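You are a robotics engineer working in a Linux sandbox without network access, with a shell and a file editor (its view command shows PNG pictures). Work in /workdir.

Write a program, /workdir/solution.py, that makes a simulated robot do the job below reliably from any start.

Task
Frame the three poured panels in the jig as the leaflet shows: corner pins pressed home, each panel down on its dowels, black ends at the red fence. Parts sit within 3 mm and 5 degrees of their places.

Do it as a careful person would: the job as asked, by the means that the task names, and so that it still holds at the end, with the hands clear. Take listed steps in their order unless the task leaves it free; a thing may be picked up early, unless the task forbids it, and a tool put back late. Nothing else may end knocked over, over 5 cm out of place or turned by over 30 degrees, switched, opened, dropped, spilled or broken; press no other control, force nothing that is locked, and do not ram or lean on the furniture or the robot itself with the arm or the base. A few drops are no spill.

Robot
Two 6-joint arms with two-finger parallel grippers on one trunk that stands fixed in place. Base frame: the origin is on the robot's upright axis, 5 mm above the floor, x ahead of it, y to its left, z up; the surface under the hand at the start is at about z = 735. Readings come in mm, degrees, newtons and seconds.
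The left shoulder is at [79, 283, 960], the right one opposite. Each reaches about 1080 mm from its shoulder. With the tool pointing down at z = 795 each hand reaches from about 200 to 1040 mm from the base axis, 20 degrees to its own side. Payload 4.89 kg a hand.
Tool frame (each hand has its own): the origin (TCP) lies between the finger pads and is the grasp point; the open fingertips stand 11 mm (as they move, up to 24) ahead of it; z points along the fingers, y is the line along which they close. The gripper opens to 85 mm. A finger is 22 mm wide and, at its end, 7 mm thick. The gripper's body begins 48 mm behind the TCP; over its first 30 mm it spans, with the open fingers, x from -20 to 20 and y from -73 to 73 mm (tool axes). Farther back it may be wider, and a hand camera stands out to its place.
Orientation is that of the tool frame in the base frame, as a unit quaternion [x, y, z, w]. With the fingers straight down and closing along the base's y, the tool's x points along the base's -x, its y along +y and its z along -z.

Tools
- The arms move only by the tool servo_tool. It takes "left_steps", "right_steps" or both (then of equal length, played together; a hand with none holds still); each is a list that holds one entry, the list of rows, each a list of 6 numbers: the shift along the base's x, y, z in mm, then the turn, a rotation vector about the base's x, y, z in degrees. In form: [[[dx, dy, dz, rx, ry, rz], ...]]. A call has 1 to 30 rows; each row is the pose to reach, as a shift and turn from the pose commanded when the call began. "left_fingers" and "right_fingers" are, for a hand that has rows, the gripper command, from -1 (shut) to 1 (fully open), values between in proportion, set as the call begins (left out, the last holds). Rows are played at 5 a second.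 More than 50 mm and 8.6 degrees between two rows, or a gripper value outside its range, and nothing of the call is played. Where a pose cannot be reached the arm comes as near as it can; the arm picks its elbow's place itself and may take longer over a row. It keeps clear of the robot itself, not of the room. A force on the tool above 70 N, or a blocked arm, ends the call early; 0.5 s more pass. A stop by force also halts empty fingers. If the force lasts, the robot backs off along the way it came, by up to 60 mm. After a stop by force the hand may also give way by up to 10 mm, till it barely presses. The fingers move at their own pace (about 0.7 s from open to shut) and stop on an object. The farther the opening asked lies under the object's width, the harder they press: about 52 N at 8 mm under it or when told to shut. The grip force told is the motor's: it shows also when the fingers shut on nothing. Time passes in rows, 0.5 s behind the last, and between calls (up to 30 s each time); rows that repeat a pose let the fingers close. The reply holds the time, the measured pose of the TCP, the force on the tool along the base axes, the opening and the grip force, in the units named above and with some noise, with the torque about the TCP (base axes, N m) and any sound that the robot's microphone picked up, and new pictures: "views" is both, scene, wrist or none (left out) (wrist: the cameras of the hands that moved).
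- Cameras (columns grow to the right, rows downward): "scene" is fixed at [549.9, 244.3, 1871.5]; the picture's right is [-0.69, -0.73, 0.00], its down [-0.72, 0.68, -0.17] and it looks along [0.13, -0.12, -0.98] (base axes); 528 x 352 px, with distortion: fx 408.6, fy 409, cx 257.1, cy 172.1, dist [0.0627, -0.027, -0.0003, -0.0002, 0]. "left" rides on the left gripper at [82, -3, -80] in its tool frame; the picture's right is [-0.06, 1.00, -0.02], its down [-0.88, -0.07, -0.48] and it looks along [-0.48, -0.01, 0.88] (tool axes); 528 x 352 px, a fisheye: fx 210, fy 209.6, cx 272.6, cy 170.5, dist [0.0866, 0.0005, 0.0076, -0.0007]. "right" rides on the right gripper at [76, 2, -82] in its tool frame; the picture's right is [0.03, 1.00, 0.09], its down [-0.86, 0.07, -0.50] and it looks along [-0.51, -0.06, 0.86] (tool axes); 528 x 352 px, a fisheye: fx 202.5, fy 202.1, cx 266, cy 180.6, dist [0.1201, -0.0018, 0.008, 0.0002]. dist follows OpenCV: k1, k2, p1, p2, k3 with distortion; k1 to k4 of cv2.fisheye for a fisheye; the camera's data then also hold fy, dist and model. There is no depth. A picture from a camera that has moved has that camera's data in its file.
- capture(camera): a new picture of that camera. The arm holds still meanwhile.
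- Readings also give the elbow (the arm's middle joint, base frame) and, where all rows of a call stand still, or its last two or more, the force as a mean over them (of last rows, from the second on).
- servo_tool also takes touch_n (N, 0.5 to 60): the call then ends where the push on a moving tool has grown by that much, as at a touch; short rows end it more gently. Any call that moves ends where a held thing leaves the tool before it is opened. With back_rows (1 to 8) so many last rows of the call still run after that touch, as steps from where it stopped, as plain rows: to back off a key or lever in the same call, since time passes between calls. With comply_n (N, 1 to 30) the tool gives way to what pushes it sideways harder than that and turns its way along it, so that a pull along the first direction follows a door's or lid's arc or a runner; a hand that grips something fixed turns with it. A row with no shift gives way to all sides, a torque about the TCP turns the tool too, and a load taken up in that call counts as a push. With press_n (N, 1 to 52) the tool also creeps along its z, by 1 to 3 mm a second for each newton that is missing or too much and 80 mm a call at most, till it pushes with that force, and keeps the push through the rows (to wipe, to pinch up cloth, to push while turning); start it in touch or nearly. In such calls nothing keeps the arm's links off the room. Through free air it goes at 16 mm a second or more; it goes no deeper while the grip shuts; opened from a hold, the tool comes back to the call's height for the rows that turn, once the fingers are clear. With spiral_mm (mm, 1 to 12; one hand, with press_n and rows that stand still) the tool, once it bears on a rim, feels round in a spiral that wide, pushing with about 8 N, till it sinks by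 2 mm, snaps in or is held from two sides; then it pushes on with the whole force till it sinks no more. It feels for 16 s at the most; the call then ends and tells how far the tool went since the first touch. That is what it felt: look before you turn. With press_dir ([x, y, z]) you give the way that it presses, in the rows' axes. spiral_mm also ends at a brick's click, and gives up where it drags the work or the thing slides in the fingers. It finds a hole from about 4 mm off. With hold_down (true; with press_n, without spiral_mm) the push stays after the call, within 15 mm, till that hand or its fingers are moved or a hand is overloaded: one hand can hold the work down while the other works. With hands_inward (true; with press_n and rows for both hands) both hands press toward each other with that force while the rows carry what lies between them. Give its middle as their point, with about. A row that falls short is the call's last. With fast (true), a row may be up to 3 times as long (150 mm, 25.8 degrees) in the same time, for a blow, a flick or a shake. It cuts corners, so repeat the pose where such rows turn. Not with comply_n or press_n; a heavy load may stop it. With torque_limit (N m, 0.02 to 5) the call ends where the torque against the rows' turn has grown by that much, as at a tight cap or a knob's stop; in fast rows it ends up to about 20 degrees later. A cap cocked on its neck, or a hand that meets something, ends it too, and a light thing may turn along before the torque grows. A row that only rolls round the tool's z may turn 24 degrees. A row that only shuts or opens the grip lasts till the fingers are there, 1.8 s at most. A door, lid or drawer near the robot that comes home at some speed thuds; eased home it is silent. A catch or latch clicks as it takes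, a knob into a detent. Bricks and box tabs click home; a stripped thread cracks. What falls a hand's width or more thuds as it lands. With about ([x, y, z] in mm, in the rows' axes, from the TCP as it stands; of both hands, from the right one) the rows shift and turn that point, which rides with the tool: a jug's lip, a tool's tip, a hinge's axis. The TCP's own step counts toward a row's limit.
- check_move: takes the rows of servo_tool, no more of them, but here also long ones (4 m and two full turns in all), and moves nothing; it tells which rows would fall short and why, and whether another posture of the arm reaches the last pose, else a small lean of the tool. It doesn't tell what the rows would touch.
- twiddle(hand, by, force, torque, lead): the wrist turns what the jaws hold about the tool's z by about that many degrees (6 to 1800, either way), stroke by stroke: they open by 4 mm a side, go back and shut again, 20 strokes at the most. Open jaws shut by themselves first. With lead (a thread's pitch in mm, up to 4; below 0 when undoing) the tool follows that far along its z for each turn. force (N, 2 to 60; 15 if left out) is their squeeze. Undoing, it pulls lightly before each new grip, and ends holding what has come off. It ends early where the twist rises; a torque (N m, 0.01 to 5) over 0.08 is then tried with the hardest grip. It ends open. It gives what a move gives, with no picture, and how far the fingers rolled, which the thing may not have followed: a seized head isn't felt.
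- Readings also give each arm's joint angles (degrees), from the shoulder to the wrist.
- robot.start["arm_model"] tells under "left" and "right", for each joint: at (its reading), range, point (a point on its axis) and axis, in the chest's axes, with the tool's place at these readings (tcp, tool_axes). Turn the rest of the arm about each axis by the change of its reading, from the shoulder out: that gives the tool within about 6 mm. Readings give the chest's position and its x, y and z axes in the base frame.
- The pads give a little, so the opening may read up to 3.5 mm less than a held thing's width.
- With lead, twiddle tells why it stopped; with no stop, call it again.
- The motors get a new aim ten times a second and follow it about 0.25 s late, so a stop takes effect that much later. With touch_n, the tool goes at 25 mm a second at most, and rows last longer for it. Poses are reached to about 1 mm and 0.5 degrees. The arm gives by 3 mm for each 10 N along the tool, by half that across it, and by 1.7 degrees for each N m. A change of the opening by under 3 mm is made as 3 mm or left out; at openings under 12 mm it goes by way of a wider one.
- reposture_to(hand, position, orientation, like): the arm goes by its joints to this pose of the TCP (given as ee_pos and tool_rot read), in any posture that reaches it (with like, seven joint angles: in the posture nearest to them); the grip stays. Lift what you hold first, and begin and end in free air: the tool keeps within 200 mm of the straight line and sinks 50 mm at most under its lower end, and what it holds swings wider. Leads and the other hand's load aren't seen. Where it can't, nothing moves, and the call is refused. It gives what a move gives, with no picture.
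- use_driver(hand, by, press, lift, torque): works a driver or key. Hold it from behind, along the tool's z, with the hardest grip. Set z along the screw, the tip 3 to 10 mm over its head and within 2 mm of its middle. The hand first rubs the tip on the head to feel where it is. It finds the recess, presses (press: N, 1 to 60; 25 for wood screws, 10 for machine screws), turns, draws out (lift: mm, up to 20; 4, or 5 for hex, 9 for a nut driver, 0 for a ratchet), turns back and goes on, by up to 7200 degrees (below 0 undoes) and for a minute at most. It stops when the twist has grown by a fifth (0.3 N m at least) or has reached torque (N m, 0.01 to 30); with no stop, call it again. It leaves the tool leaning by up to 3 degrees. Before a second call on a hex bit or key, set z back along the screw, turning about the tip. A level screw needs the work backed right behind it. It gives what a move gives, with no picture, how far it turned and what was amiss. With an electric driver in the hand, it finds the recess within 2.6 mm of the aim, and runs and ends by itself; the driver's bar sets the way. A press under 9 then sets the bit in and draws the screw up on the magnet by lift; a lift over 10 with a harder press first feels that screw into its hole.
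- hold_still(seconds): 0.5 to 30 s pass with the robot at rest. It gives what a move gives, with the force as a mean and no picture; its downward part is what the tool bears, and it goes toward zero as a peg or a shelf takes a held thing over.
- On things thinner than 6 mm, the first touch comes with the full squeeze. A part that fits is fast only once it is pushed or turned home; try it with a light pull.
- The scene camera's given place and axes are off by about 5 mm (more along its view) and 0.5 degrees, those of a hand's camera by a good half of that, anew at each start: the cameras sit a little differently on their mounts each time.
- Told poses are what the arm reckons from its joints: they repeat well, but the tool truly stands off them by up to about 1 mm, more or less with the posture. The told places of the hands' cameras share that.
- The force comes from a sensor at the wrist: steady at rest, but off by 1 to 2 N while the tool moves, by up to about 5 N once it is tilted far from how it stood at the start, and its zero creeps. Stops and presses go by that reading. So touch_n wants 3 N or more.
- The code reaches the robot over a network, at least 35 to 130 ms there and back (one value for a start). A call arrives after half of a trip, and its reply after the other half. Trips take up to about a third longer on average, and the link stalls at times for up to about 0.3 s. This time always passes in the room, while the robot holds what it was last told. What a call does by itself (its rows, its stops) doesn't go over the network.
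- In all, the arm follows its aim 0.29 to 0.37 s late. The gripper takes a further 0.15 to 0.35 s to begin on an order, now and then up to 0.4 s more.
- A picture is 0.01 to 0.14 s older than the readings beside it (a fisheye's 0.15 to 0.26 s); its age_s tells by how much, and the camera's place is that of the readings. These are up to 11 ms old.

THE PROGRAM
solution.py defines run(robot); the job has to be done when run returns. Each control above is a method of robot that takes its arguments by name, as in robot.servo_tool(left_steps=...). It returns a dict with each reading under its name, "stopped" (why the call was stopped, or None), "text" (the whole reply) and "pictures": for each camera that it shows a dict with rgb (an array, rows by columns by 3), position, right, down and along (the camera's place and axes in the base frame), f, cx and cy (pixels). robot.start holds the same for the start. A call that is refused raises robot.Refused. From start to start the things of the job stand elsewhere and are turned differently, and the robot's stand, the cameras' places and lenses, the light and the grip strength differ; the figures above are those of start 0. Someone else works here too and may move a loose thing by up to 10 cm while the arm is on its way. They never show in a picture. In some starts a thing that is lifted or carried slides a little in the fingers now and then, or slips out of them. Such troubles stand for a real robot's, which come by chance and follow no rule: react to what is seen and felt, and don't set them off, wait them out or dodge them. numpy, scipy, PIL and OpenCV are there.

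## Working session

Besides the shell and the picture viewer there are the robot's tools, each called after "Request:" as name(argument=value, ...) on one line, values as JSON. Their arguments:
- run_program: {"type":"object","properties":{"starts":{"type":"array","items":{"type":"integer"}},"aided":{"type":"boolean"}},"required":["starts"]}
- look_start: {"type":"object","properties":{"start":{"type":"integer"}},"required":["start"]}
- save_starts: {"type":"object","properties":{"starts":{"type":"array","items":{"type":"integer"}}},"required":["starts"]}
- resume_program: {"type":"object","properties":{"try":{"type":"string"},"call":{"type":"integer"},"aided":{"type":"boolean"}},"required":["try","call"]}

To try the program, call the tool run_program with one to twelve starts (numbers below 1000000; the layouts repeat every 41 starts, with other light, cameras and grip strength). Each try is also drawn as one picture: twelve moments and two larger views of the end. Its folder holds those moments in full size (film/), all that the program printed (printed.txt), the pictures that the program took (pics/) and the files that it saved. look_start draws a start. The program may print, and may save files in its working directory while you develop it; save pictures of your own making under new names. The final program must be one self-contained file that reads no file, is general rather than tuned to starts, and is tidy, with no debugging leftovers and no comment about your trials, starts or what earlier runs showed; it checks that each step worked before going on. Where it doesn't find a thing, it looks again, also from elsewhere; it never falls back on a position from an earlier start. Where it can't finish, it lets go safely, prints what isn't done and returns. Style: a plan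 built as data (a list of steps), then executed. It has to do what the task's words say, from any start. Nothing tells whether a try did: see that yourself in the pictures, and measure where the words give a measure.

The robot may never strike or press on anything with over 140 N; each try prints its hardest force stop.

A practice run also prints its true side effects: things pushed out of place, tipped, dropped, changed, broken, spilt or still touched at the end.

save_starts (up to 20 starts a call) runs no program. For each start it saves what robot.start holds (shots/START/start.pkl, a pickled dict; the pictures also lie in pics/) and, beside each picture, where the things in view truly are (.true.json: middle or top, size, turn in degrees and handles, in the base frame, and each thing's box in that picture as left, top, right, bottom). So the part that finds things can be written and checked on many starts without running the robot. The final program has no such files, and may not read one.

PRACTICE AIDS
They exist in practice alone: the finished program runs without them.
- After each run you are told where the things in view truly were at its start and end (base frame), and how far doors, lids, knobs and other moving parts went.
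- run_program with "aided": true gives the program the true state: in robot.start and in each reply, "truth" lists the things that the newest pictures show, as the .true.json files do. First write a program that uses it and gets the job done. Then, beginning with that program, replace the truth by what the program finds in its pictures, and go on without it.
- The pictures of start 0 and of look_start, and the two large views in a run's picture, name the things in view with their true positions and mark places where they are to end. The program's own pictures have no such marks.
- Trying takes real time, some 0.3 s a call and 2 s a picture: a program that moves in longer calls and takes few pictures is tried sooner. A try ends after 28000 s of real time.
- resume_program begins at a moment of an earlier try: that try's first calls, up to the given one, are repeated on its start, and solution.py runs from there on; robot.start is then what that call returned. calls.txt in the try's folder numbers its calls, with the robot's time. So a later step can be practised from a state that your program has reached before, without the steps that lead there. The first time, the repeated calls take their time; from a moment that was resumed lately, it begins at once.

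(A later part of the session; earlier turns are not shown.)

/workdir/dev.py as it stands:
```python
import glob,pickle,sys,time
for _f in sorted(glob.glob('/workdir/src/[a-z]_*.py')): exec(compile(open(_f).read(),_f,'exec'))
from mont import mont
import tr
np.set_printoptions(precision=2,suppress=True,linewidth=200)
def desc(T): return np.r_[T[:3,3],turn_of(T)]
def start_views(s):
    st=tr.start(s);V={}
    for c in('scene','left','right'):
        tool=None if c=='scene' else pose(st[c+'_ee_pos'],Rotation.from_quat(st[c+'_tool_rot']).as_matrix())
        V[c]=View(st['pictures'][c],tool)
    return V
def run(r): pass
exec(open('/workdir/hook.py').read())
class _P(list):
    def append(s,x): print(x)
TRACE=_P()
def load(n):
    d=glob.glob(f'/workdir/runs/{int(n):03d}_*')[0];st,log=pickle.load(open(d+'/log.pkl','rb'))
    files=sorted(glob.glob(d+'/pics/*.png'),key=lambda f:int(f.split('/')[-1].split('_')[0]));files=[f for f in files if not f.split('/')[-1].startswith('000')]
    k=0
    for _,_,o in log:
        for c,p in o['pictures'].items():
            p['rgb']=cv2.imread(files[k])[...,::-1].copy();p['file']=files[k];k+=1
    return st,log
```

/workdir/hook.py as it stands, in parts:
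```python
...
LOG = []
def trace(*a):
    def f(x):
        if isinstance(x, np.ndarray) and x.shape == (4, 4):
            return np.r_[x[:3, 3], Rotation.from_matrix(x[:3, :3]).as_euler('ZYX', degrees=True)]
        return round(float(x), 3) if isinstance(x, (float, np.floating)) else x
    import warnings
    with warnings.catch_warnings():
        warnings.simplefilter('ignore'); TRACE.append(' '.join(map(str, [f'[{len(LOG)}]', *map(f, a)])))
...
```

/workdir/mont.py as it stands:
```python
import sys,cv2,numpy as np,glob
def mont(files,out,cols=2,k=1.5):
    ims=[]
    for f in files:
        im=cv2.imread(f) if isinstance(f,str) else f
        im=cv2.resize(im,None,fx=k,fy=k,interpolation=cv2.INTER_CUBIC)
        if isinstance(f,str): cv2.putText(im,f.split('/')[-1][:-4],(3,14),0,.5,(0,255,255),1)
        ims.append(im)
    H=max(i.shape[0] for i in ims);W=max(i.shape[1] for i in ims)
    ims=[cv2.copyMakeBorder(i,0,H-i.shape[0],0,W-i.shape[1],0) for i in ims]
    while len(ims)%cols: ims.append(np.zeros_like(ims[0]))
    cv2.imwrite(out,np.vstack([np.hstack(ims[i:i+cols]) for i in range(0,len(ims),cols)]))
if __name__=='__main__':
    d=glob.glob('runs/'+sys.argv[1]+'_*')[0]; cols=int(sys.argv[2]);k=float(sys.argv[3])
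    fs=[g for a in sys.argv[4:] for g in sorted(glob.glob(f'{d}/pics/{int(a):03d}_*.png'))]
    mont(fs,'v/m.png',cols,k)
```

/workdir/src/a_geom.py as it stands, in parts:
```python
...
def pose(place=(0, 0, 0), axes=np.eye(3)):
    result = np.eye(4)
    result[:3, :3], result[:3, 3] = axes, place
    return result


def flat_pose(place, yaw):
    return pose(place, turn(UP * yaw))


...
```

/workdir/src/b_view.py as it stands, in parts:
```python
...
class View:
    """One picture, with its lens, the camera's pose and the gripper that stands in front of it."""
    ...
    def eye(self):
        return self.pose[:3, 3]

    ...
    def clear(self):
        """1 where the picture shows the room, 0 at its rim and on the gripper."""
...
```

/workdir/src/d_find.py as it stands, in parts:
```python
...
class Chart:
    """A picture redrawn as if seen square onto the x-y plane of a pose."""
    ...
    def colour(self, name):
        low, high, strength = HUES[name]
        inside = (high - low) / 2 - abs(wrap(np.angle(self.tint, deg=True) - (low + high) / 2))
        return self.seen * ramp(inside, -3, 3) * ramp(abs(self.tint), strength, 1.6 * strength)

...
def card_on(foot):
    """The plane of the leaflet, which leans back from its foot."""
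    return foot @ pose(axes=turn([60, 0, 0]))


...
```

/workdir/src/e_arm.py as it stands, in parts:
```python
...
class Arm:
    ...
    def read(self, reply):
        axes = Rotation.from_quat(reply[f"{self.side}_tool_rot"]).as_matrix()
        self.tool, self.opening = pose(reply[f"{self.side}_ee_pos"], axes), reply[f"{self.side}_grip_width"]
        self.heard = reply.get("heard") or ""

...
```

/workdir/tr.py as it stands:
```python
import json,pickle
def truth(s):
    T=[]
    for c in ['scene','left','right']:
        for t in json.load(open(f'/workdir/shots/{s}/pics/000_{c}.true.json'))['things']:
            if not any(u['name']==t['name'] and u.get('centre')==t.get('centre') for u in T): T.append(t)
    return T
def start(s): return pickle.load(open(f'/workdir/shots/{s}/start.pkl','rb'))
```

Request:
run_program(starts=[1,2,5,8,13,20,27,29,21,36], aided=true)

```text
start 1: the program crashed; ended at 59 s after 29 calls; force stops 0; side effects: none; picture: runs/010_start1/film.png
truly, at the start (base frame, mm): framing jig middle [724.0, 9.0, 741.0], turned -133.0 degrees; long frame bar middle [923.0, 221.0, 747.0], turned 134.0 degrees; short frame bar middle [999.0, 292.0, 747.0], turned 136.0 degrees; long frame bar middle [842.0, 195.0, 747.0], turned -46.0 degrees; short frame bar middle [974.0, 249.0, 747.0], turned 133.0 degrees; teal poured panel middle [481.0, -320.0, 746.0], turned -135.0 degrees; pink poured panel middle [603.0, -197.0, 746.0], turned -124.0 degrees; purple poured panel middle [558.0, -258.0, 746.0], turned -120.0 degrees; corner pin middle [534.0, -75.0, 744.0], turned 29.0 degrees; corner pin middle [461.0, -175.0, 744.0], turned 130.0 degrees; corner pin middle [342.0, -135.0, 738.0], turned 52.0 degrees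; corner pin middle [413.0, -239.0, 744.0], turned -61.0 degrees; panel board middle [530.0, -228.0, 744.0], turned -127.0 degrees; yellow towel middle [687.0, -468.0, 756.0], its own corners [[644.0, -372.0, 753.0], [616.0, -487.0, 732.0], [768.0, -527.0, 732.0], [690.0, -378.0, 732.0]], 19% lying open; frame bar board middle [932.0, 230.0, 735.0], turned -136.0 degrees
truly, at the end (base frame, mm): framing jig middle [724.0, 9.0, 741.0], turned -133.0 degrees; long frame bar middle [923.0, 221.0, 747.0], turned 134.0 degrees; long frame bar middle [842.0, 195.0, 747.0], turned -46.0 degrees; short frame bar middle [974.0, 249.0, 747.0], turned 133.0 degrees; teal poured panel middle [481.0, -320.0, 746.0], turned -135.0 degrees; pink poured panel middle [603.0, -197.0, 746.0], turned -124.0 degrees; purple poured panel middle [558.0, -258.0, 746.0], turned -120.0 degrees; corner pin middle [534.0, -75.0, 744.0], turned 29.0 degrees; corner pin middle [461.0, -175.0, 744.0], turned 130.0 degrees; corner pin middle [342.0, -135.0, 738.0], turned 52.0 degrees; corner pin middle [413.0, -239.0, 744.0], turned -61.0 degrees; framing leaflet middle [983.0, -238.0, 856.0], turned -139.0 degrees; yellow towel middle [687.0, -468.0, 756.0], its own corners [[644.0, -372.0, 753.0], [616.0, -487.0, 732.0], [768.0, -527.0, 732.0], [690.0, -378.0, 732.0]], 19% lying open; panel board middle [530.0, -228.0, 744.0], turned -127.0 degrees
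Traceback (most recent call last):
  File "solution.py", line 788, in run
    try: _run(Logged(robot))
         ~~~~^^^^^^^^^^^^^^^
  File "solution.py", line 754, in run
    b.park_idle_arm();b.find_jig();b.find_leaflet();b.calibrate()
                                   ~~~~~~~~~~~~~~^^
  File "solution.py", line 736, in find_leaflet
    raise Setback("the leaflet could not be read")
<run_path>.Setback: the leaflet could not be read

start 2: the program ran to its end; ended at 81 s after 45 calls; force stops 0; side effects: none; picture: runs/010_start2/film.png
truly, at the start (base frame, mm): framing jig middle [491.0, 464.0, 756.0], turned -95.0 degrees; long frame bar middle [503.0, 739.0, 761.0], turned 177.0 degrees; short frame bar middle [585.0, 893.0, 756.0], turned 173.0 degrees; long frame bar middle [491.0, 659.0, 761.0], turned 178.0 degrees; short frame bar middle [529.0, 814.0, 761.0], turned 170.0 degrees; teal poured panel middle [443.0, 90.0, 761.0], turned -89.0 degrees; pink poured panel middle [476.0, 169.0, 761.0], turned -111.0 degrees; purple poured panel middle [484.0, 236.0, 761.0], turned -108.0 degrees; corner pin middle [300.0, 230.0, 754.0], turned 177.0 degrees; corner pin middle [334.0, 216.0, 767.0], turned 95.0 degrees; corner pin middle [290.0, 127.0, 759.0], turned 113.0 degrees; corner pin middle [323.0, 22.0, 753.0], turned -49.0 degrees; yellow towel middle [765.0, 74.0, 771.0], its own corners [[670.0, 120.0, 768.0], [724.0, 13.0, 748.0], [865.0, 82.0, 748.0], [710.0, 144.0, 748.0]], 19% lying open; panel board middle [447.0, 173.0, 759.0], turned -97.0 degrees; frame bar board middle [503.0, 752.0, 750.0], turned -93.0 degrees
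truly, at the end (base frame, mm): framing jig middle [491.0, 464.0, 756.0], turned -95.0 degrees; long frame bar middle [503.0, 739.0, 761.0], turned 177.0 degrees; short frame bar middle [585.0, 893.0, 756.0], turned 173.0 degrees; long frame bar middle [491.0, 659.0, 761.0], turned 178.0 degrees; short frame bar middle [529.0, 814.0, 761.0], turned 170.0 degrees; teal poured panel middle [443.0, 90.0, 761.0], turned -89.0 degrees; pink poured panel middle [476.0, 169.0, 761.0], turned -111.0 degrees; purple poured panel middle [484.0, 236.0, 761.0], turned -108.0 degrees; corner pin middle [300.0, 230.0, 754.0], turned 177.0 degrees; corner pin middle [334.0, 216.0, 767.0], turned 95.0 degrees; corner pin middle [290.0, 127.0, 759.0], turned 113.0 degrees; corner pin middle [323.0, 22.0, 753.0], turned -49.0 degrees; panel board middle [447.0, 173.0, 759.0], turned -97.0 degrees; yellow towel middle [765.0, 74.0, 771.0], its own corners [[670.0, 120.0, 768.0], [724.0, 13.0, 748.0], [865.0, 82.0, 748.0], [710.0, 144.0, 748.0]], 19% lying open

start 5: the program crashed; ended at 60 s after 30 calls; force stops 0; side effects: none; picture: runs/010_start5/film.png
truly, at the start (base frame, mm): framing jig middle [385.0, 469.0, 754.0], turned -86.0 degrees; long frame bar middle [374.0, 768.0, 759.0], turned -170.0 degrees; short frame bar middle [364.0, 890.0, 759.0], turned -168.0 degrees; long frame bar middle [385.0, 681.0, 759.0], turned -167.0 degrees; short frame bar middle [359.0, 835.0, 759.0], turned -175.0 degrees; pink poured panel middle [458.0, 169.0, 760.0], turned -77.0 degrees; purple poured panel middle [560.0, 77.0, 760.0], turned 140.0 degrees; teal poured panel middle [459.0, 256.0, 760.0], turned -90.0 degrees; corner pin middle [335.0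, 249.0, 757.0], turned 21.0 degrees; corner pin middle [277.0, 174.0, 757.0], turned -129.0 degrees; corner pin middle [362.0, 121.0, 757.0], turned -6.0 degrees; corner pin middle [384.0, -27.0, 750.0], turned 96.0 degrees; panel board middle [436.0, 158.0, 757.0], turned -82.0 degrees; yellow towel middle [747.0, 133.0, 769.0], its own corners [[646.0, 162.0, 766.0], [716.0, 66.0, 745.0], [844.0, 157.0, 745.0], [680.0, 193.0, 745.0]], 19% lying open; frame bar board middle [373.0, 782.0, 747.0], turned -80.0 degrees; framing leaflet middle [750.0, 506.0, 868.0], turned -102.0 degrees
truly, at the end (base frame, mm): framing jig middle [385.0, 469.0, 754.0], turned -86.0 degrees; long frame bar middle [374.0, 768.0, 759.0], turned -170.0 degrees; short frame bar middle [364.0, 890.0, 759.0], turned -168.0 degrees; long frame bar middle [385.0, 681.0, 759.0], turned -167.0 degrees; short frame bar middle [359.0, 835.0, 759.0], turned -175.0 degrees; pink poured panel middle [458.0, 169.0, 760.0], turned -77.0 degrees; purple poured panel middle [560.0, 77.0, 760.0], turned 140.0 degrees; teal poured panel middle [459.0, 256.0, 760.0], turned -90.0 degrees; corner pin middle [335.0, 249.0, 757.0], turned 21.0 degrees; corner pin middle [277.0, 174.0, 757.0], turned -129.0 degrees; corner pin middle [362.0, 121.0, 757.0], turned -6.0 degrees; corner pin middle [384.0, -27.0, 750.0], turned 96.0 degrees; framing leaflet middle [750.0, 506.0, 868.0], turned -102.0 degrees; teal t-shirt middle [647.0, 858.0, 776.0], its own corners (two of the hem, then the upper outer ends) [[569.0, 846.0, 746.0], [639.0, 862.0, 746.0], [705.0, 764.0, 746.0], [586.0, 930.0, 746.0]], the middle of its top edge [732.0, 843.0, 749.0], 20% lying open
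Traceback (most recent call last):
  File "solution.py", line 788, in run
    try: _run(Logged(robot))
         ~~~~^^^^^^^^^^^^^^^
  File "solution.py", line 754, in run
    b.park_idle_arm();b.find_jig();b.find_leaflet();b.calibrate()
                                   ~~~~~~~~~~~~~~^^
  File "solution.py", line 736, in find_leaflet
    raise Setback("the leaflet could not be read")
<run_path>.Setback: the leaflet could not be read

start 8: the program crashed; ended at 61 s after 29 calls; force stops 0; side effects: none; picture: runs/010_start8/film.png
truly, at the start (base frame, mm): framing jig middle [622.0, 493.0, 753.0], turned -96.0 degrees; long frame bar middle [601.0, 787.0, 759.0], turned 171.0 degrees; short frame bar middle [657.0, 905.0, 759.0], turned 171.0 degrees; long frame bar middle [617.0, 701.0, 759.0], turned -16.0 degrees; short frame bar middle [655.0, 855.0, 759.0], turned 177.0 degrees; teal poured panel middle [584.0, 259.0, 759.0], turned -77.0 degrees; pink poured panel middle [600.0, 190.0, 759.0], turned 103.0 degrees; purple poured panel middle [644.0, 103.0, 759.0], turned 88.0 degrees; corner pin middle [442.0, 273.0, 756.0], turned 48.0 degrees; corner pin middle [474.0, 194.0, 756.0], turned 4.0 degrees; corner pin middle [455.0, 152.0, 780.0], turned 25.0 degrees; corner pin middle [399.0, 70.0, 751.0], turned 174.0 degrees; panel board middle [569.0, 173.0, 756.0], turned -80.0 degrees; frame bar board middle [619.0, 802.0, 747.0], turned -101.0 degrees
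truly, at the end (base frame, mm): framing jig middle [622.0, 493.0, 753.0], turned -96.0 degrees; long frame bar middle [601.0, 787.0, 759.0], turned 171.0 degrees; short frame bar middle [657.0, 905.0, 759.0], turned 171.0 degrees; long frame bar middle [617.0, 701.0, 759.0], turned -16.0 degrees; short frame bar middle [655.0, 855.0, 759.0], turned 177.0 degrees; teal poured panel middle [584.0, 259.0, 759.0], turned -77.0 degrees; pink poured panel middle [600.0, 190.0, 759.0], turned 103.0 degrees; purple poured panel middle [644.0, 103.0, 759.0], turned 88.0 degrees; corner pin middle [442.0, 273.0, 756.0], turned 48.0 degrees; corner pin middle [474.0, 194.0, 756.0], turned 4.0 degrees; corner pin middle [455.0, 152.0, 780.0], turned 25.0 degrees; framing leaflet middle [907.0, 468.0, 870.0], turned -105.0 degrees; teal t-shirt middle [928.0, 826.0, 776.0], its own corners (two of the hem, then the upper outer ends) [[849.0, 831.0, 746.0], [921.0, 832.0, 746.0], [965.0, 723.0, 745.0], [882.0, 909.0, 745.0]], the middle of its top edge [1008.0, 795.0, 749.0], 20% lying open
Traceback (most recent call last):
  File "solution.py", line 788, in run
    try: _run(Logged(robot))
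         ~~~~^^^^^^^^^^^^^^^
  File "solution.py", line 754, in run
    b.park_idle_arm();b.find_jig();b.find_leaflet();b.calibrate()
                                   ~~~~~~~~~~~~~~^^
  File "solution.py", line 736, in find_leaflet
    raise Setback("the leaflet could not be read")
<run_path>.Setback: the leaflet could not be read

start 13: the program ran to its end; ended at 84 s after 45 calls; force stops 0; side effects: none; picture: runs/010_start13/film.png
truly, at the start (base frame, mm): framing jig middle [540.0, 412.0, 752.0], turned -99.0 degrees; long frame bar middle [550.0, 723.0, 758.0], turned 179.0 degrees; short frame bar middle [531.0, 824.0, 758.0], turned -177.0 degrees; long frame bar middle [560.0, 632.0, 758.0], turned -169.0 degrees; short frame bar middle [566.0, 784.0, 758.0], turned 180.0 degrees; teal poured panel middle [532.0, -5.0, 758.0], turned 80.0 degrees; pink poured panel middle [623.0, 69.0, 758.0], turned 79.0 degrees; purple poured panel middle [592.0, 184.0, 758.0], turned -108.0 degrees; corner pin middle [478.0, 185.0, 761.0], turned -85.0 degrees; corner pin middle [401.0, 152.0, 748.0], turned 63.0 degrees; corner pin middle [416.0, 121.0, 755.0], turned -77.0 degrees; corner pin middle [402.0, -19.0, 755.0], turned -52.0 degrees; frame bar board middle [543.0, 726.0, 746.0], turned -87.0 degrees; panel board middle [566.0, 87.0, 755.0], turned -100.0 degrees
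truly, at the end (base frame, mm): framing jig middle [540.0, 412.0, 752.0], turned -99.0 degrees; long frame bar middle [550.0, 723.0, 758.0], turned 179.0 degrees; short frame bar middle [531.0, 824.0, 758.0], turned -177.0 degrees; long frame bar middle [560.0, 632.0, 758.0], turned -169.0 degrees; short frame bar middle [566.0, 784.0, 758.0], turned 180.0 degrees; teal poured panel middle [532.0, -5.0, 758.0], turned 80.0 degrees; pink poured panel middle [623.0, 69.0, 758.0], turned 79.0 degrees; purple poured panel middle [592.0, 184.0, 758.0], turned -108.0 degrees; corner pin middle [478.0, 185.0, 761.0], turned -85.0 degrees; corner pin middle [401.0, 152.0, 748.0], turned 63.0 degrees; corner pin middle [416.0, 121.0, 755.0], turned -77.0 degrees; corner pin middle [402.0, -19.0, 755.0], turned -52.0 degrees; panel board middle [566.0, 87.0, 755.0], turned -100.0 degrees; yellow towel middle [843.0, 30.0, 767.0], its own corners [[747.0, 72.0, 764.0], [804.0, -32.0, 743.0], [943.0, 42.0, 743.0], [785.0, 98.0, 743.0]], 19% lying open; framing leaflet middle [881.0, 360.0, 882.0], turned -95.0 degrees

start 20: the program ran to its end; ended at 78 s after 47 calls; force stops 0; side effects: none; picture: runs/010_start20/film.png
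truly, at the start (base frame, mm): framing jig middle [755.0, -42.0, 748.0], turned 146.0 degrees; long frame bar middle [927.0, 212.0, 754.0], turned 133.0 degrees; short frame bar middle [1010.0, 280.0, 754.0], turned 140.0 degrees; long frame bar middle [868.0, 139.0, 754.0], turned 139.0 degrees; short frame bar middle [993.0, 235.0, 754.0], turned 137.0 degrees; teal poured panel middle [589.0, -203.0, 754.0], turned 38.0 degrees; pink poured panel middle [434.0, -383.0, 748.0], turned 48.0 degrees; purple poured panel middle [542.0, -279.0, 754.0], turned 62.0 degrees; corner pin middle [551.0, -93.0, 747.0], turned -155.0 degrees; corner pin middle [459.0, -188.0, 751.0], turned -54.0 degrees; corner pin middle [340.0, -196.0, 746.0], turned -76.0 degrees; corner pin middle [414.0, -251.0, 751.0], turned -32.0 degrees; yellow towel middle [703.0, -512.0, 764.0], its own corners [[658.0, -416.0, 761.0], [633.0, -533.0, 740.0], [786.0, -568.0, 740.0], [704.0, -422.0, 740.0]], 19% lying open; panel board middle [528.0, -247.0, 751.0], turned -129.0 degrees
truly, at the end (base frame, mm): framing jig middle [755.0, -42.0, 748.0], turned 146.0 degrees; long frame bar middle [927.0, 212.0, 754.0], turned 133.0 degrees; short frame bar middle [1010.0, 280.0, 754.0], turned 140.0 degrees; long frame bar middle [868.0, 139.0, 754.0], turned 139.0 degrees; short frame bar middle [993.0, 235.0, 754.0], turned 137.0 degrees; teal poured panel middle [589.0, -203.0, 754.0], turned 38.0 degrees; pink poured panel middle [434.0, -383.0, 748.0], turned 48.0 degrees; purple poured panel middle [542.0, -279.0, 754.0], turned 62.0 degrees; corner pin middle [551.0, -93.0, 747.0], turned -155.0 degrees; corner pin middle [459.0, -188.0, 751.0], turned -54.0 degrees; corner pin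 middle [340.0, -196.0, 746.0], turned -76.0 degrees; corner pin middle [414.0, -251.0, 751.0], turned -32.0 degrees; panel board middle [528.0, -247.0, 751.0], turned -129.0 degrees; yellow towel middle [703.0, -512.0, 764.0], its own corners [[658.0, -416.0, 761.0], [633.0, -533.0, 740.0], [786.0, -568.0, 740.0], [704.0, -422.0, 740.0]], 19% lying open

start 27: the program crashed; ended at 25 s after 12 calls; force stops 0; side effects: none; picture: runs/010_start27/film.png
truly, at the start (base frame, mm): framing jig middle [828.0, 73.0, 755.0], turned -133.0 degrees; long frame bar middle [979.0, 329.0, 761.0], turned 147.0 degrees; short frame bar middle [1089.0, 429.0, 761.0], turned 145.0 degrees; long frame bar middle [943.0, 268.0, 761.0], turned 144.0 degrees; short frame bar middle [1034.0, 381.0, 761.0], turned 160.0 degrees; teal poured panel middle [644.0, -199.0, 761.0], turned -107.0 degrees; pink poured panel middle [609.0, -283.0, 761.0], turned 96.0 degrees; purple poured panel middle [672.0, -96.0, 761.0], turned 46.0 degrees; corner pin middle [627.0, -8.0, 759.0], turned -19.0 degrees; corner pin middle [502.0, -60.0, 754.0], turned 175.0 degrees; corner pin middle [521.0, -124.0, 759.0], turned 42.0 degrees; corner pin middle [437.0, -116.0, 751.0], turned -52.0 degrees; panel board middle [615.0, -162.0, 759.0], turned -126.0 degrees; yellow towel middle [822.0, -399.0, 770.0], its own corners [[769.0, -308.0, 768.0], [754.0, -426.0, 747.0], [909.0, -448.0, 747.0], [816.0, -310.0, 747.0]], 19% lying open
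truly, at the end (base frame, mm): framing jig middle [828.0, 73.0, 755.0], turned -133.0 degrees; long frame bar middle [979.0, 329.0, 761.0], turned 147.0 degrees; short frame bar middle [1089.0, 429.0, 761.0], turned 145.0 degrees; long frame bar middle [943.0, 268.0, 761.0], turned 144.0 degrees; short frame bar middle [1034.0, 381.0, 761.0], turned 160.0 degrees; teal poured panel middle [644.0, -199.0, 761.0], turned -107.0 degrees; pink poured panel middle [609.0, -283.0, 761.0], turned 96.0 degrees; purple poured panel middle [672.0, -96.0, 761.0], turned 46.0 degrees; corner pin middle [627.0, -8.0, 759.0], turned -19.0 degrees; corner pin middle [502.0, -60.0, 754.0], turned 175.0 degrees; corner pin middle [521.0, -124.0, 759.0], turned 42.0 degrees; corner pin middle [437.0, -116.0, 751.0], turned -52.0 degrees; framing leaflet middle [1094.0, -133.0, 888.0], turned -127.0 degrees
Traceback (most recent call last):
  File "solution.py", line 788, in run
    try: _run(Logged(robot))
         ~~~~^^^^^^^^^^^^^^^
  File "solution.py", line 754, in run
    b.park_idle_arm();b.find_jig();b.find_leaflet();b.calibrate()
                      ~~~~~~~~~~^^
  File "solution.py", line 705, in find_jig
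    if self.confirm_jig(guess[:3, 3]):
       ~~~~~~~~~~~~~~~~^^^^^^^^^^^^^^
  File "solution.py", line 712, in confirm_jig
    view = self.look(place, 420, 180)
  File "solution.py", line 691, in look
    raise Setback("no place to look from")
<run_path>.Setback: no place to look from

start 29: the program ran to its end; ended at 80 s after 45 calls; force stops 0; side effects: none; picture: runs/010_start29/film.png
truly, at the start (base frame, mm): framing jig middle [510.0, 84.0, 743.0], turned -179.0 degrees; long frame bar middle [500.0, 344.0, 749.0], turned -178.0 degrees; short frame bar middle [504.0, 464.0, 749.0], turned -178.0 degrees; long frame bar middle [494.0, 268.0, 749.0], turned -180.0 degrees; short frame bar middle [496.0, 413.0, 749.0], turned 10.0 degrees; pink poured panel middle [579.0, -262.0, 750.0], turned 94.0 degrees; purple poured panel middle [599.0, -171.0, 750.0], turned -85.0 degrees; teal poured panel middle [573.0, -340.0, 750.0], turned 97.0 degrees; corner pin middle [444.0, -125.0, 747.0], turned -172.0 degrees; corner pin middle [378.0, -268.0, 741.0], turned 86.0 degrees; corner pin middle [476.0, -320.0, 747.0], turned 95.0 degrees; corner pin middle [423.0, -365.0, 747.0], turned 136.0 degrees; panel board middle [547.0, -250.0, 747.0], turned -93.0 degrees; teal t-shirt middle [772.0, 430.0, 766.0], its own corners (two of the hem, then the upper outer ends) [[693.0, 423.0, 735.0], [764.0, 434.0, 735.0], [824.0, 334.0, 735.0], [714.0, 505.0, 735.0]], the middle of its top edge [856.0, 411.0, 739.0], 20% lying open; frame bar board middle [496.0, 360.0, 737.0], turned -88.0 degrees; yellow towel middle [835.0, -299.0, 758.0], its own corners [[735.0, -265.0, 756.0], [800.0, -364.0, 735.0], [933.0, -280.0, 735.0], [771.0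, -235.0, 735.0]], 19% lying open
truly, at the end (base frame, mm): framing jig middle [510.0, 84.0, 743.0], turned -179.0 degrees; long frame bar middle [500.0, 344.0, 749.0], turned -178.0 degrees; short frame bar middle [504.0, 464.0, 749.0], turned -178.0 degrees; long frame bar middle [494.0, 268.0, 749.0], turned -180.0 degrees; short frame bar middle [496.0, 413.0, 749.0], turned 10.0 degrees; pink poured panel middle [579.0, -262.0, 750.0], turned 94.0 degrees; purple poured panel middle [599.0, -171.0, 750.0], turned -85.0 degrees; teal poured panel middle [573.0, -340.0, 750.0], turned 97.0 degrees; corner pin middle [444.0, -125.0, 747.0], turned -172.0 degrees; corner pin middle [378.0, -268.0, 741.0], turned 86.0 degrees; corner pin middle [476.0, -320.0, 747.0], turned 95.0 degrees; corner pin middle [423.0, -365.0, 747.0], turned 136.0 degrees; panel board middle [547.0, -250.0, 747.0], turned -93.0 degrees; yellow towel middle [835.0, -299.0, 758.0], its own corners [[735.0, -265.0, 756.0], [800.0, -364.0, 735.0], [933.0, -280.0, 735.0], [771.0, -235.0, 735.0]], 19% lying open

start 21: the program ran to its end; ended at 84 s after 45 calls; force stops 0; side effects: none; picture: runs/010_start21/film.png
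truly, at the start (base frame, mm): framing jig middle [453.0, 432.0, 740.0], turned -11.0 degrees; long frame bar middle [495.0, 717.0, 746.0], turned -179.0 degrees; short frame bar middle [465.0, 852.0, 746.0], turned 11.0 degrees; long frame bar middle [502.0, 638.0, 746.0], turned -179.0 degrees; short frame bar middle [532.0, 790.0, 746.0], turned -175.0 degrees; purple poured panel middle [521.0, 173.0, 746.0], turned -103.0 degrees; pink poured panel middle [567.0, -2.0, 746.0], turned -74.0 degrees; teal poured panel middle [584.0, 91.0, 746.0], turned -91.0 degrees; corner pin middle [306.0, 203.0, 738.0], turned -73.0 degrees; corner pin middle [462.0, 124.0, 743.0], turned -98.0 degrees; corner pin middle [312.0, 83.0, 738.0], turned -157.0 degrees; corner pin middle [395.0, 20.0, 751.0], turned 8.0 degrees; panel board middle [516.0, 93.0, 743.0], turned -96.0 degrees; frame bar board middle [505.0, 734.0, 735.0], turned -92.0 degrees; yellow towel middle [777.0, 34.0, 756.0], its own corners [[680.0, 77.0, 753.0], [737.0, -27.0, 732.0], [876.0, 46.0, 732.0], [719.0, 103.0, 732.0]], 19% lying open; framing leaflet middle [848.0, 399.0, 869.0], turned -98.0 degrees
truly, at the end (base frame, mm): framing jig middle [453.0, 432.0, 740.0], turned -11.0 degrees; long frame bar middle [495.0, 717.0, 746.0], turned -179.0 degrees; short frame bar middle [465.0, 852.0, 746.0], turned 11.0 degrees; long frame bar middle [502.0, 638.0, 746.0], turned -179.0 degrees; short frame bar middle [532.0, 790.0, 746.0], turned -175.0 degrees; purple poured panel middle [521.0, 173.0, 746.0], turned -103.0 degrees; pink poured panel middle [567.0, -2.0, 746.0], turned -74.0 degrees; teal poured panel middle [584.0, 91.0, 746.0], turned -91.0 degrees; corner pin middle [306.0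, 203.0, 738.0], turned -73.0 degrees; corner pin middle [312.0, 83.0, 738.0], turned -157.0 degrees; corner pin middle [395.0, 20.0, 751.0], turned 8.0 degrees; panel board middle [516.0, 93.0, 743.0], turned -96.0 degrees; yellow towel middle [777.0, 34.0, 756.0], its own corners [[680.0, 77.0, 753.0], [737.0, -27.0, 732.0], [876.0, 46.0, 732.0], [719.0, 103.0, 732.0]], 19% lying open

start 36: the program ran to its end; ended at 82 s after 45 calls; force stops 0; side effects: none; picture: runs/010_start36/film.png
truly, at the start (base frame, mm): framing jig middle [707.0, -47.0, 741.0], turned -135.0 degrees; long frame bar middle [932.0, 174.0, 747.0], turned -44.0 degrees; short frame bar middle [1006.0, 257.0, 747.0], turned -43.0 degrees; long frame bar middle [888.0, 103.0, 747.0], turned 132.0 degrees; short frame bar middle [1004.0, 194.0, 747.0], turned 138.0 degrees; pink poured panel middle [516.0, -275.0, 746.0], turned -129.0 degrees; purple poured panel middle [609.0, -264.0, 746.0], turned -131.0 degrees; teal poured panel middle [446.0, -355.0, 746.0], turned -130.0 degrees; corner pin middle [471.0, -38.0, 738.0], turned -12.0 degrees; corner pin middle [460.0, -150.0, 744.0], turned 51.0 degrees; corner pin middle [394.0, -85.0, 738.0], turned -90.0 degrees; corner pin middle [378.0, -236.0, 744.0], turned 51.0 degrees; yellow towel middle [633.0, -509.0, 757.0], its own corners [[601.0, -409.0, 754.0], [561.0, -521.0, 733.0], [708.0, -576.0, 733.0], [646.0, -420.0, 733.0]], 19% lying open; panel board middle [479.0, -263.0, 744.0], turned -132.0 degrees; framing leaflet middle [940.0, -307.0, 867.0], turned -135.0 degrees
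truly, at the end (base frame, mm): framing jig middle [707.0, -47.0, 741.0], turned -135.0 degrees; long frame bar middle [932.0, 174.0, 747.0], turned -44.0 degrees; short frame bar middle [1006.0, 257.0, 747.0], turned -43.0 degrees; long frame bar middle [888.0, 103.0, 747.0], turned 132.0 degrees; short frame bar middle [1004.0, 194.0, 747.0], turned 138.0 degrees; pink poured panel middle [516.0, -275.0, 746.0], turned -129.0 degrees; purple poured panel middle [609.0, -264.0, 746.0], turned -131.0 degrees; teal poured panel middle [446.0, -355.0, 746.0], turned -130.0 degrees; corner pin middle [471.0, -38.0, 738.0], turned -12.0 degrees; corner pin middle [460.0, -150.0, 744.0], turned 51.0 degrees; corner pin middle [394.0, -85.0, 738.0], turned -90.0 degrees; corner pin middle [378.0, -236.0, 744.0], turned 51.0 degrees; panel board middle [479.0, -263.0, 744.0], turned -132.0 degrees; yellow towel middle [633.0, -509.0, 757.0], its own corners [[601.0, -409.0, 754.0], [561.0, -521.0, 733.0], [708.0, -576.0, 733.0], [646.0, -420.0, 733.0]], 19% lying open
```

```bash
cd /workdir; for d in runs/01*; do echo == $d; grep -v calibrated $d/trace.txt; grep calibrated $d/trace.txt | tail -2; done; ls runs/010*/pics | head -12; head -12 runs/010*/calls.txt | cut -c1-150
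```

```text
== runs/010_start1
[5] jig [ 719.72    8.45  746.95 -133.47   -0.01   -0.02] 0.919 0.97
[7] foot [ 924.72 -171.55  734.95 -141.      0.      0.  ] 0.535
[9] leaflet ('teal', 'pink', 'purple') 0.001 0.0
[9] foot [ 834.72 -251.55  734.95 -138.      0.      0.  ] 0.265
[11] leaflet ('teal', 'pink', 'purple') 0.001 0.0
[13] foot [ 919.72 -176.55  734.95 -141.      0.      0.  ] 0.535
[15] leaflet ('teal', 'pink', 'purple') 0.001 0.0
[15] foot [ 829.72 -256.55  734.95 -138.      0.      0.  ] 0.253
[17] leaflet ('teal', 'pink', 'purple') 0.001 0.0
[19] foot [ 919.72 -176.55  734.95 -141.      0.      0.  ] 0.545
[21] leaflet ('teal', 'pink', 'purple') 0.0 0.0
[21] foot [ 829.72 -256.55  734.95 -138.      0.      0.  ] 0.259
[23] leaflet ('teal', 'pink', 'purple') 0.001 0.0
[25] foot [ 919.72 -176.55  734.95 -141.      0.      0.  ] 0.545
[27] leaflet ('teal', 'pink', 'purple') 0.001 0.0
[27] foot [ 829.72 -256.55  734.95 -138.      0.      0.  ] 0.259
[29] leaflet ('teal', 'pink', 'purple') 0.001 0.0
[29] real 42.577 cpu 8.961
== runs/010_start13
[5] jig [536.02 406.43 747.17 -99.54   0.02  -0.04] 0.611 1.06
[7] foot [786.02 381.43 735.17 -96.     0.     0.  ] 0.588
[9] leaflet ('teal', 'pink', 'purple') 0.024 0.0
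[9] leaflet foot [800.02 514.69 735.17 -96.     0.     0.  ]
[45] real 53.554 cpu 5.054
[15] calibrated [540.73 411.63 755.43 -98.86   0.02  -0.04] 1.044 [ 2.46  1.87  3.08 -0.52  0.51 -0.28] 0.957
[17] calibrated [540.39 411.63 755.13 -98.96   0.02  -0.04] 1.043 [ 1.91  1.38  3.35 -0.42  0.55 -0.29] 0.933
== runs/010_start2
[5] jig [488.05 460.25 746.94 -94.81  -0.01   0.02] 0.969 1.0
[7] foot [ 698.05  450.25  734.94 -105.      0.      0.  ] 0.801
[9] leaflet ('teal', 'pink', 'purple') 0.113 0.0
[9] leaflet foot [ 691.58  426.1   734.94 -105.      0.      0.  ]
[45] real 54.353 cpu 4.894
[15] calibrated [491.7  464.47 758.11 -94.09  -0.01   0.02] 0.979 [ 0.2   5.19 -1.94 -0.51  0.64  0.05] 0.936
[17] calibrated [491.33 464.12 759.05 -94.18  -0.01   0.02] 0.978 [-0.32  6.01 -2.56 -0.43  0.63  0.17] 0.903
== runs/010_start20
[5] jig [ 866.39 -143.48  747.01   39.25    0.01   -0.01] 0.159 1.12
[7] jig [753.16 -45.65 746.93 146.39  -0.06  -0.06] 0.881 0.97
[9] foot [ 888.16 -210.65  734.93 -141.      0.      0.  ] 0.859
[11] leaflet ('teal', 'pink', 'purple') 0.175 0.001
[11] leaflet foot [ 892.05 -207.51  734.93 -141.      0.      0.  ]
[47] real 53.45 cpu 6.059
[17] calibrated [755.33 -43.44 751.23 146.11  -0.06  -0.06] 0.957 [ 1.33  1.26 -0.25  0.22 -0.14 -0.13] 0.915
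[19] calibrated [755.68 -43.27 750.22 146.2   -0.06  -0.06] 0.956 [ 1.64  0.24  0.59  0.11 -0.08 -0.22] 0.888
== runs/010_start21
[5] jig [455.04 429.36 746.88 -11.16  -0.02   0.01] 0.931 0.94
[7] foot [750.04 419.36 734.88 -99.     0.     0.  ] 0.816
[9] leaflet ('purple', 'pink', 'teal') 0.068 0.0
[9] leaflet foot [748.   406.52 734.88 -99.     0.     0.  ]
[45] real 55.133 cpu 4.989
[15] calibrated [453.13 432.79 742.93 -10.71  -0.02   0.01] 0.944 [ 2.2  -0.53 -0.96 -0.35  0.3   0.09] 0.95
[17] calibrated [452.9  432.48 742.89 -10.92  -0.02   0.01] 0.943 [ 1.79 -0.28 -0.59 -0.13  0.22  0.18] 0.923
== runs/010_start27
[5] jig [1105.17 -355.15  747.   -125.45   -0.      0.  ] 0.227 0.94
[7] jig [1151.91 -316.98  747.   -118.     -0.      0.01] 0.195 0.97
[12] jig [1099.59 -356.62  747.   -124.82   -0.     -0.  ] 0.208 0.94
[12] real 20.478 cpu 5.854
== runs/010_start29
[5] jig [ 507.56   79.96  746.9  -178.75    0.02    0.01] 0.58 1.06
[7] foot [777.56  54.96 734.9  -96.     0.     0.  ] 0.804
[9] leaflet ('pink', 'purple', 'teal') 0.117 0.0
[9] leaflet foot [775.89  39.05 734.9  -96.     0.     0.  ]
[45] real 54.369 cpu 4.883
[15] calibrated [ 511.26   84.52  746.53 -178.42    0.02    0.01] 1.045 [ 2.09  3.62  1.54 -0.2   0.23 -0.27] 0.954
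[17] calibrated [ 510.57   84.01  746.15 -178.76    0.02    0.01] 1.042 [ 1.1   3.35  2.41  0.14  0.16 -0.17] 0.923
== runs/010_start36
[5] jig [ 708.13  -47.93  746.97 -134.87   -0.01   -0.  ] 0.922 0.91
[7] foot [ 873.13 -237.93  734.97 -135.      0.      0.  ] 0.906
[9] leaflet ('pink', 'purple', 'teal') 0.031 0.0
[9] leaflet foot [ 870.3  -240.76  734.97 -135.      0.      0.  ]
[45] real 53.898 cpu 5.276
[15] calibrated [ 705.89  -47.78  743.98 -134.86   -0.01   -0.  ] 0.926 [-2.26 -0.7  -5.94  0.09  0.3   0.02] 0.923
[17] calibrated [ 706.23  -47.83  743.67 -134.85   -0.01   -0.  ] 0.926 [-1.65 -0.87 -5.58  0.07  0.24 -0.02] 0.909
== runs/010_start5
[5] jig [381.85 468.5  746.86 -86.04  -0.01  -0.01] 0.658 1.06
[7] foot [ 671.85  533.5   734.86 -105.      0.      0.  ] 0.625
[9] leaflet ('pink', 'purple', 'teal') 0.003 0.0
[9] foot [ 701.85  653.5   734.86 -105.      0.      0.  ] 0.322
[11] leaflet ('pink', 'purple', 'teal') 0.0 0.0
[13] foot [ 671.85  528.5   734.86 -102.      0.      0.  ] 0.647
[15] leaflet ('pink', 'purple', 'teal') 0.002 0.0
[15] foot [ 701.85  648.5   734.86 -105.      0.      0.  ] 0.358
[17] leaflet ('pink', 'purple', 'teal') 0.001 0.0
[20] foot [ 671.85  528.5   734.86 -102.      0.      0.  ] 0.647
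[22] leaflet ('pink', 'purple', 'teal') 0.002 0.0
[22] foot [ 701.85  648.5   734.86 -105.      0.      0.  ] 0.358
[24] leaflet ('pink', 'purple', 'teal') 0.001 0.0
[26] foot [ 671.85  528.5   734.86 -102.      0.      0.  ] 0.648
[28] leaflet ('pink', 'purple', 'teal') 0.001 0.0
[28] foot [ 701.85  648.5   734.86 -105.      0.      0.  ] 0.361
[30] leaflet ('pink', 'purple', 'teal') 0.001 0.0
[30] real 45.333 cpu 8.886
== runs/010_start8
[5] jig [619.71 489.95 747.09 -96.69  -0.    -0.02] 0.944 1.0
[7] foot [ 834.71  494.95  735.09 -105.      0.      0.  ] 0.665
[9] leaflet ('teal', 'pink', 'purple') 0.0 0.0
[9] foot [ 869.71  609.95  735.09 -108.      0.      0.  ] 0.342
[11] leaflet ('purple', 'pink', 'teal') 0.0 0.0
[13] foot [ 834.71  494.95  735.09 -105.      0.      0.  ] 0.686
[15] leaflet ('teal', 'pink', 'purple') 0.002 0.0
[15] foot [ 869.71  609.95  735.09 -108.      0.      0.  ] 0.356
[17] leaflet ('teal', 'pink', 'purple') 0.001 0.0
[19] foot [ 834.71  494.95  735.09 -105.      0.      0.  ] 0.686
[21] leaflet ('teal', 'pink', 'purple') 0.0 0.0
[21] foot [ 869.71  609.95  735.09 -108.      0.      0.  ] 0.356
[23] leaflet ('teal', 'pink', 'purple') 0.0 0.0
[25] foot [ 834.71  494.95  735.09 -105.      0.      0.  ] 0.687
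[27] leaflet ('teal', 'pink', 'purple') 0.001 0.0
[27] foot [ 869.71  609.95  735.09 -108.      0.      0.  ] 0.356
[29] leaflet ('teal', 'pink', 'purple') 0.0 0.0
[29] real 44.456 cpu 8.681
runs/010_start1/pics:
000_left.json
000_left.png
000_right.json
000_right.png
000_scene.json
000_scene.png
006_left.json
006_left.png
009_left.json
009_left.png
011_left.json
==> runs/010_start1/calls.txt <==
1 1.4 s servo_tool
2 3.1 s servo_tool
3 5.4 s servo_tool
4 8.9 s servo_tool
5 9.0 s capture
6 14.0 s servo_tool
7 14.1 s capture
8 18.4 s servo_tool
9 18.4 s capture
10 20.4 s servo_tool
11 20.5 s capture
12 26.1 s servo_tool

==> runs/010_start13/calls.txt <==
1 1.6 s servo_tool
2 4.8 s servo_tool
3 7.2 s servo_tool
4 10.6 s servo_tool
5 10.7 s capture
6 15.8 s servo_tool
7 15.8 s capture
8 21.1 s servo_tool
9 21.2 s capture
10 24.1 s servo_tool
11 24.1 s capture
12 27.9 s servo_tool

==> runs/010_start2/calls.txt <==
1 1.1 s servo_tool
2 3.8 s servo_tool
3 6.1 s servo_tool
4 9.6 s servo_tool
5 9.6 s capture
6 14.6 s servo_tool
7 14.7 s capture
8 19.6 s servo_tool
9 19.8 s capture
10 22.5 s servo_tool
11 22.6 s capture
12 26.3 s servo_tool

==> runs/010_start20/calls.txt <==
1 1.4 s servo_tool
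2 2.9 s servo_tool
3 5.3 s servo_tool
4 9.2 s servo_tool
5 9.3 s capture
6 12.2 s servo_tool
7 12.3 s capture
8 17.1 s servo_tool
9 17.2 s capture
10 21.6 s servo_tool
11 21.7 s capture
12 24.1 s servo_tool

==> runs/010_start21/calls.txt <==
1 1.1 s servo_tool
2 4.3 s servo_tool
3 6.6 s servo_tool
4 10.5 s servo_tool
5 10.6 s capture
6 15.6 s servo_tool
7 15.8 s capture
8 20.9 s servo_tool
9 21.0 s capture
10 23.9 s servo_tool
11 24.0 s capture
12 27.8 s servo_tool

==> runs/010_start27/calls.txt <==
1 1.7 s servo_tool
2 4.1 s servo_tool
3 6.5 s servo_tool
4 11.5 s servo_tool
5 11.6 s capture
6 15.0 s servo_tool
7 15.1 s capture
8 19.8 s servo_tool
9 19.9 s capture
10 20.0 s capture
11 25.1 s servo_tool
12 25.2 s capture

==> runs/010_start29/calls.txt <==
1 1.3 s servo_tool
2 3.0 s servo_tool
3 5.3 s servo_tool
4 8.9 s servo_tool
5 9.0 s capture
6 14.0 s servo_tool
7 14.1 s capture
8 19.2 s servo_tool
9 19.3 s capture
10 22.2 s servo_tool
11 22.3 s capture
12 25.9 s servo_tool

==> runs/010_start36/calls.txt <==
1 1.5 s servo_tool
2 3.2 s servo_tool
3 5.6 s servo_tool
4 11.5 s servo_tool
5 11.6 s capture
6 16.7 s servo_tool
7 16.9 s capture
8 21.5 s servo_tool
9 21.7 s capture
10 24.2 s servo_tool
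11 24.3 s capture
12 28.1 s servo_tool

==> runs/010_start5/calls.txt <==
1 1.1 s servo_tool
2 4.0 s servo_tool
3 6.2 s servo_tool
4 9.7 s servo_tool
5 9.7 s capture
6 14.7 s servo_tool
7 14.8 s capture
8 19.7 s servo_tool
9 19.7 s capture
10 21.8 s servo_tool
11 21.9 s capture
12 26.3 s servo_tool

==> runs/010_start8/calls.txt <==
1 1.5 s servo_tool
2 4.5 s servo_tool
3 6.8 s servo_tool
4 11.5 s servo_tool
5 11.6 s capture
6 16.5 s servo_tool
7 16.6 s capture
8 21.5 s servo_tool
9 21.5 s capture
10 23.6 s servo_tool
11 23.6 s capture
12 28.2 s servo_tool
```

```bash
cd /workdir && python3 - <<'E'
s=open('dev.py').read()
s=s[:s.index('def load(n)')]+'''def load(n,s):
    d=f'/workdir/runs/{int(n):03d}_start{s}';st,log=pickle.load(open(d+'/log.pkl','rb'))
    files=sorted(glob.glob(d+'/pics/*.png'),key=lambda f:int(f.split('/')[-1].split('_')[0]));files=[f for f in files if not f.split('/')[-1].startswith('000')]
    k=0
    for _,_,o in log:
        for c,p in o['pictures'].items():
            if k<len(files): p['rgb']=cv2.imread(files[k])[...,::-1].copy();p['file']=files[k]
            k+=1
    if k!=len(files): print('PICS',k,len(files))
    return st,log
class End(Exception): pass
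class Replay:
    Refused=KeyError
    def __init__(s,n,start,upto=10**9): s.start,s.log=load(n,start);s.i=0;s.upto=upto;LOG.clear()
    def __getattr__(s,name):
        def call(**kw):
            if s.i>=min(len(s.log),s.upto) or s.log[s.i][0]!=name: raise End(s.i)
            s.i+=1;LOG.append(0);return s.log[s.i-1][2]
        return call
def cal(n,s):
    import re
    l=[x for x in open(f'/workdir/runs/{int(n):03d}_start{s}/trace.txt') if 'calibrated' in x]
    if not l: return None,1,np.eye(4)
    x=np.array(re.findall(r'-?\\d+\\.?\\d*',l[-1].split('calibrated')[1]),float)
    P=lambda x:pose(x[:3],Rotation.from_euler('ZYX',x[3:6],degrees=True).as_matrix())
    return P(x[:6]),x[6],P(x[7:13])
def views(n,s):
    st,log=load(n,s);ME=cal(n,s)[2];V={};o0=st
    for i,(name,kw,o) in enumerate(log):
        if 'left_ee_pos' in o: o0=o
        if 'left' in o['pictures'] and 'rgb' in o['pictures']['left']:
            v=V[i+1]=View(o['pictures']['left'],pose(o0['left_ee_pos'],Rotation.from_quat(o0['left_tool_rot']).as_matrix()),o0['left_grip_width'],ME);v.truth=o.get('truth');v.raw=o['pictures']['left']['rgb'][...,::-1].copy()
    return V
def bgr(x): return np.uint8(np.clip(x,0,255))[...,::-1].copy()
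'''
open('dev.py','w').write(s)
E
cat > t9.py <<'E'
from dev import *
ims=[];i2=[]
for s,f in((1,(924.7,-171.5,-141)),(5,(671.85,533.5,-105)),(8,(834.7,495,-105)),(13,(786,381.4,-96)),(36,(873,-238,-135))):
    v=views(10,s)[9];foot=flat_pose([*f[:2],735],f[2])
    c=Chart(v,card_on(foot)@pose((60,80,0)),170,2)
    ims.append(bgr(c.rgb[::-1]));i2.append(bgr(255*np.dstack([c.colour('red')+.5*c.colour('pink'),c.colour('teal')+.3*c.colour('green'),c.colour('purple')+.3*c.colour('pink')])[::-1]))
mont(ims+i2,'v/m.png',5,1.7)
E
python3 t9.py
```

```text
(no output)
```

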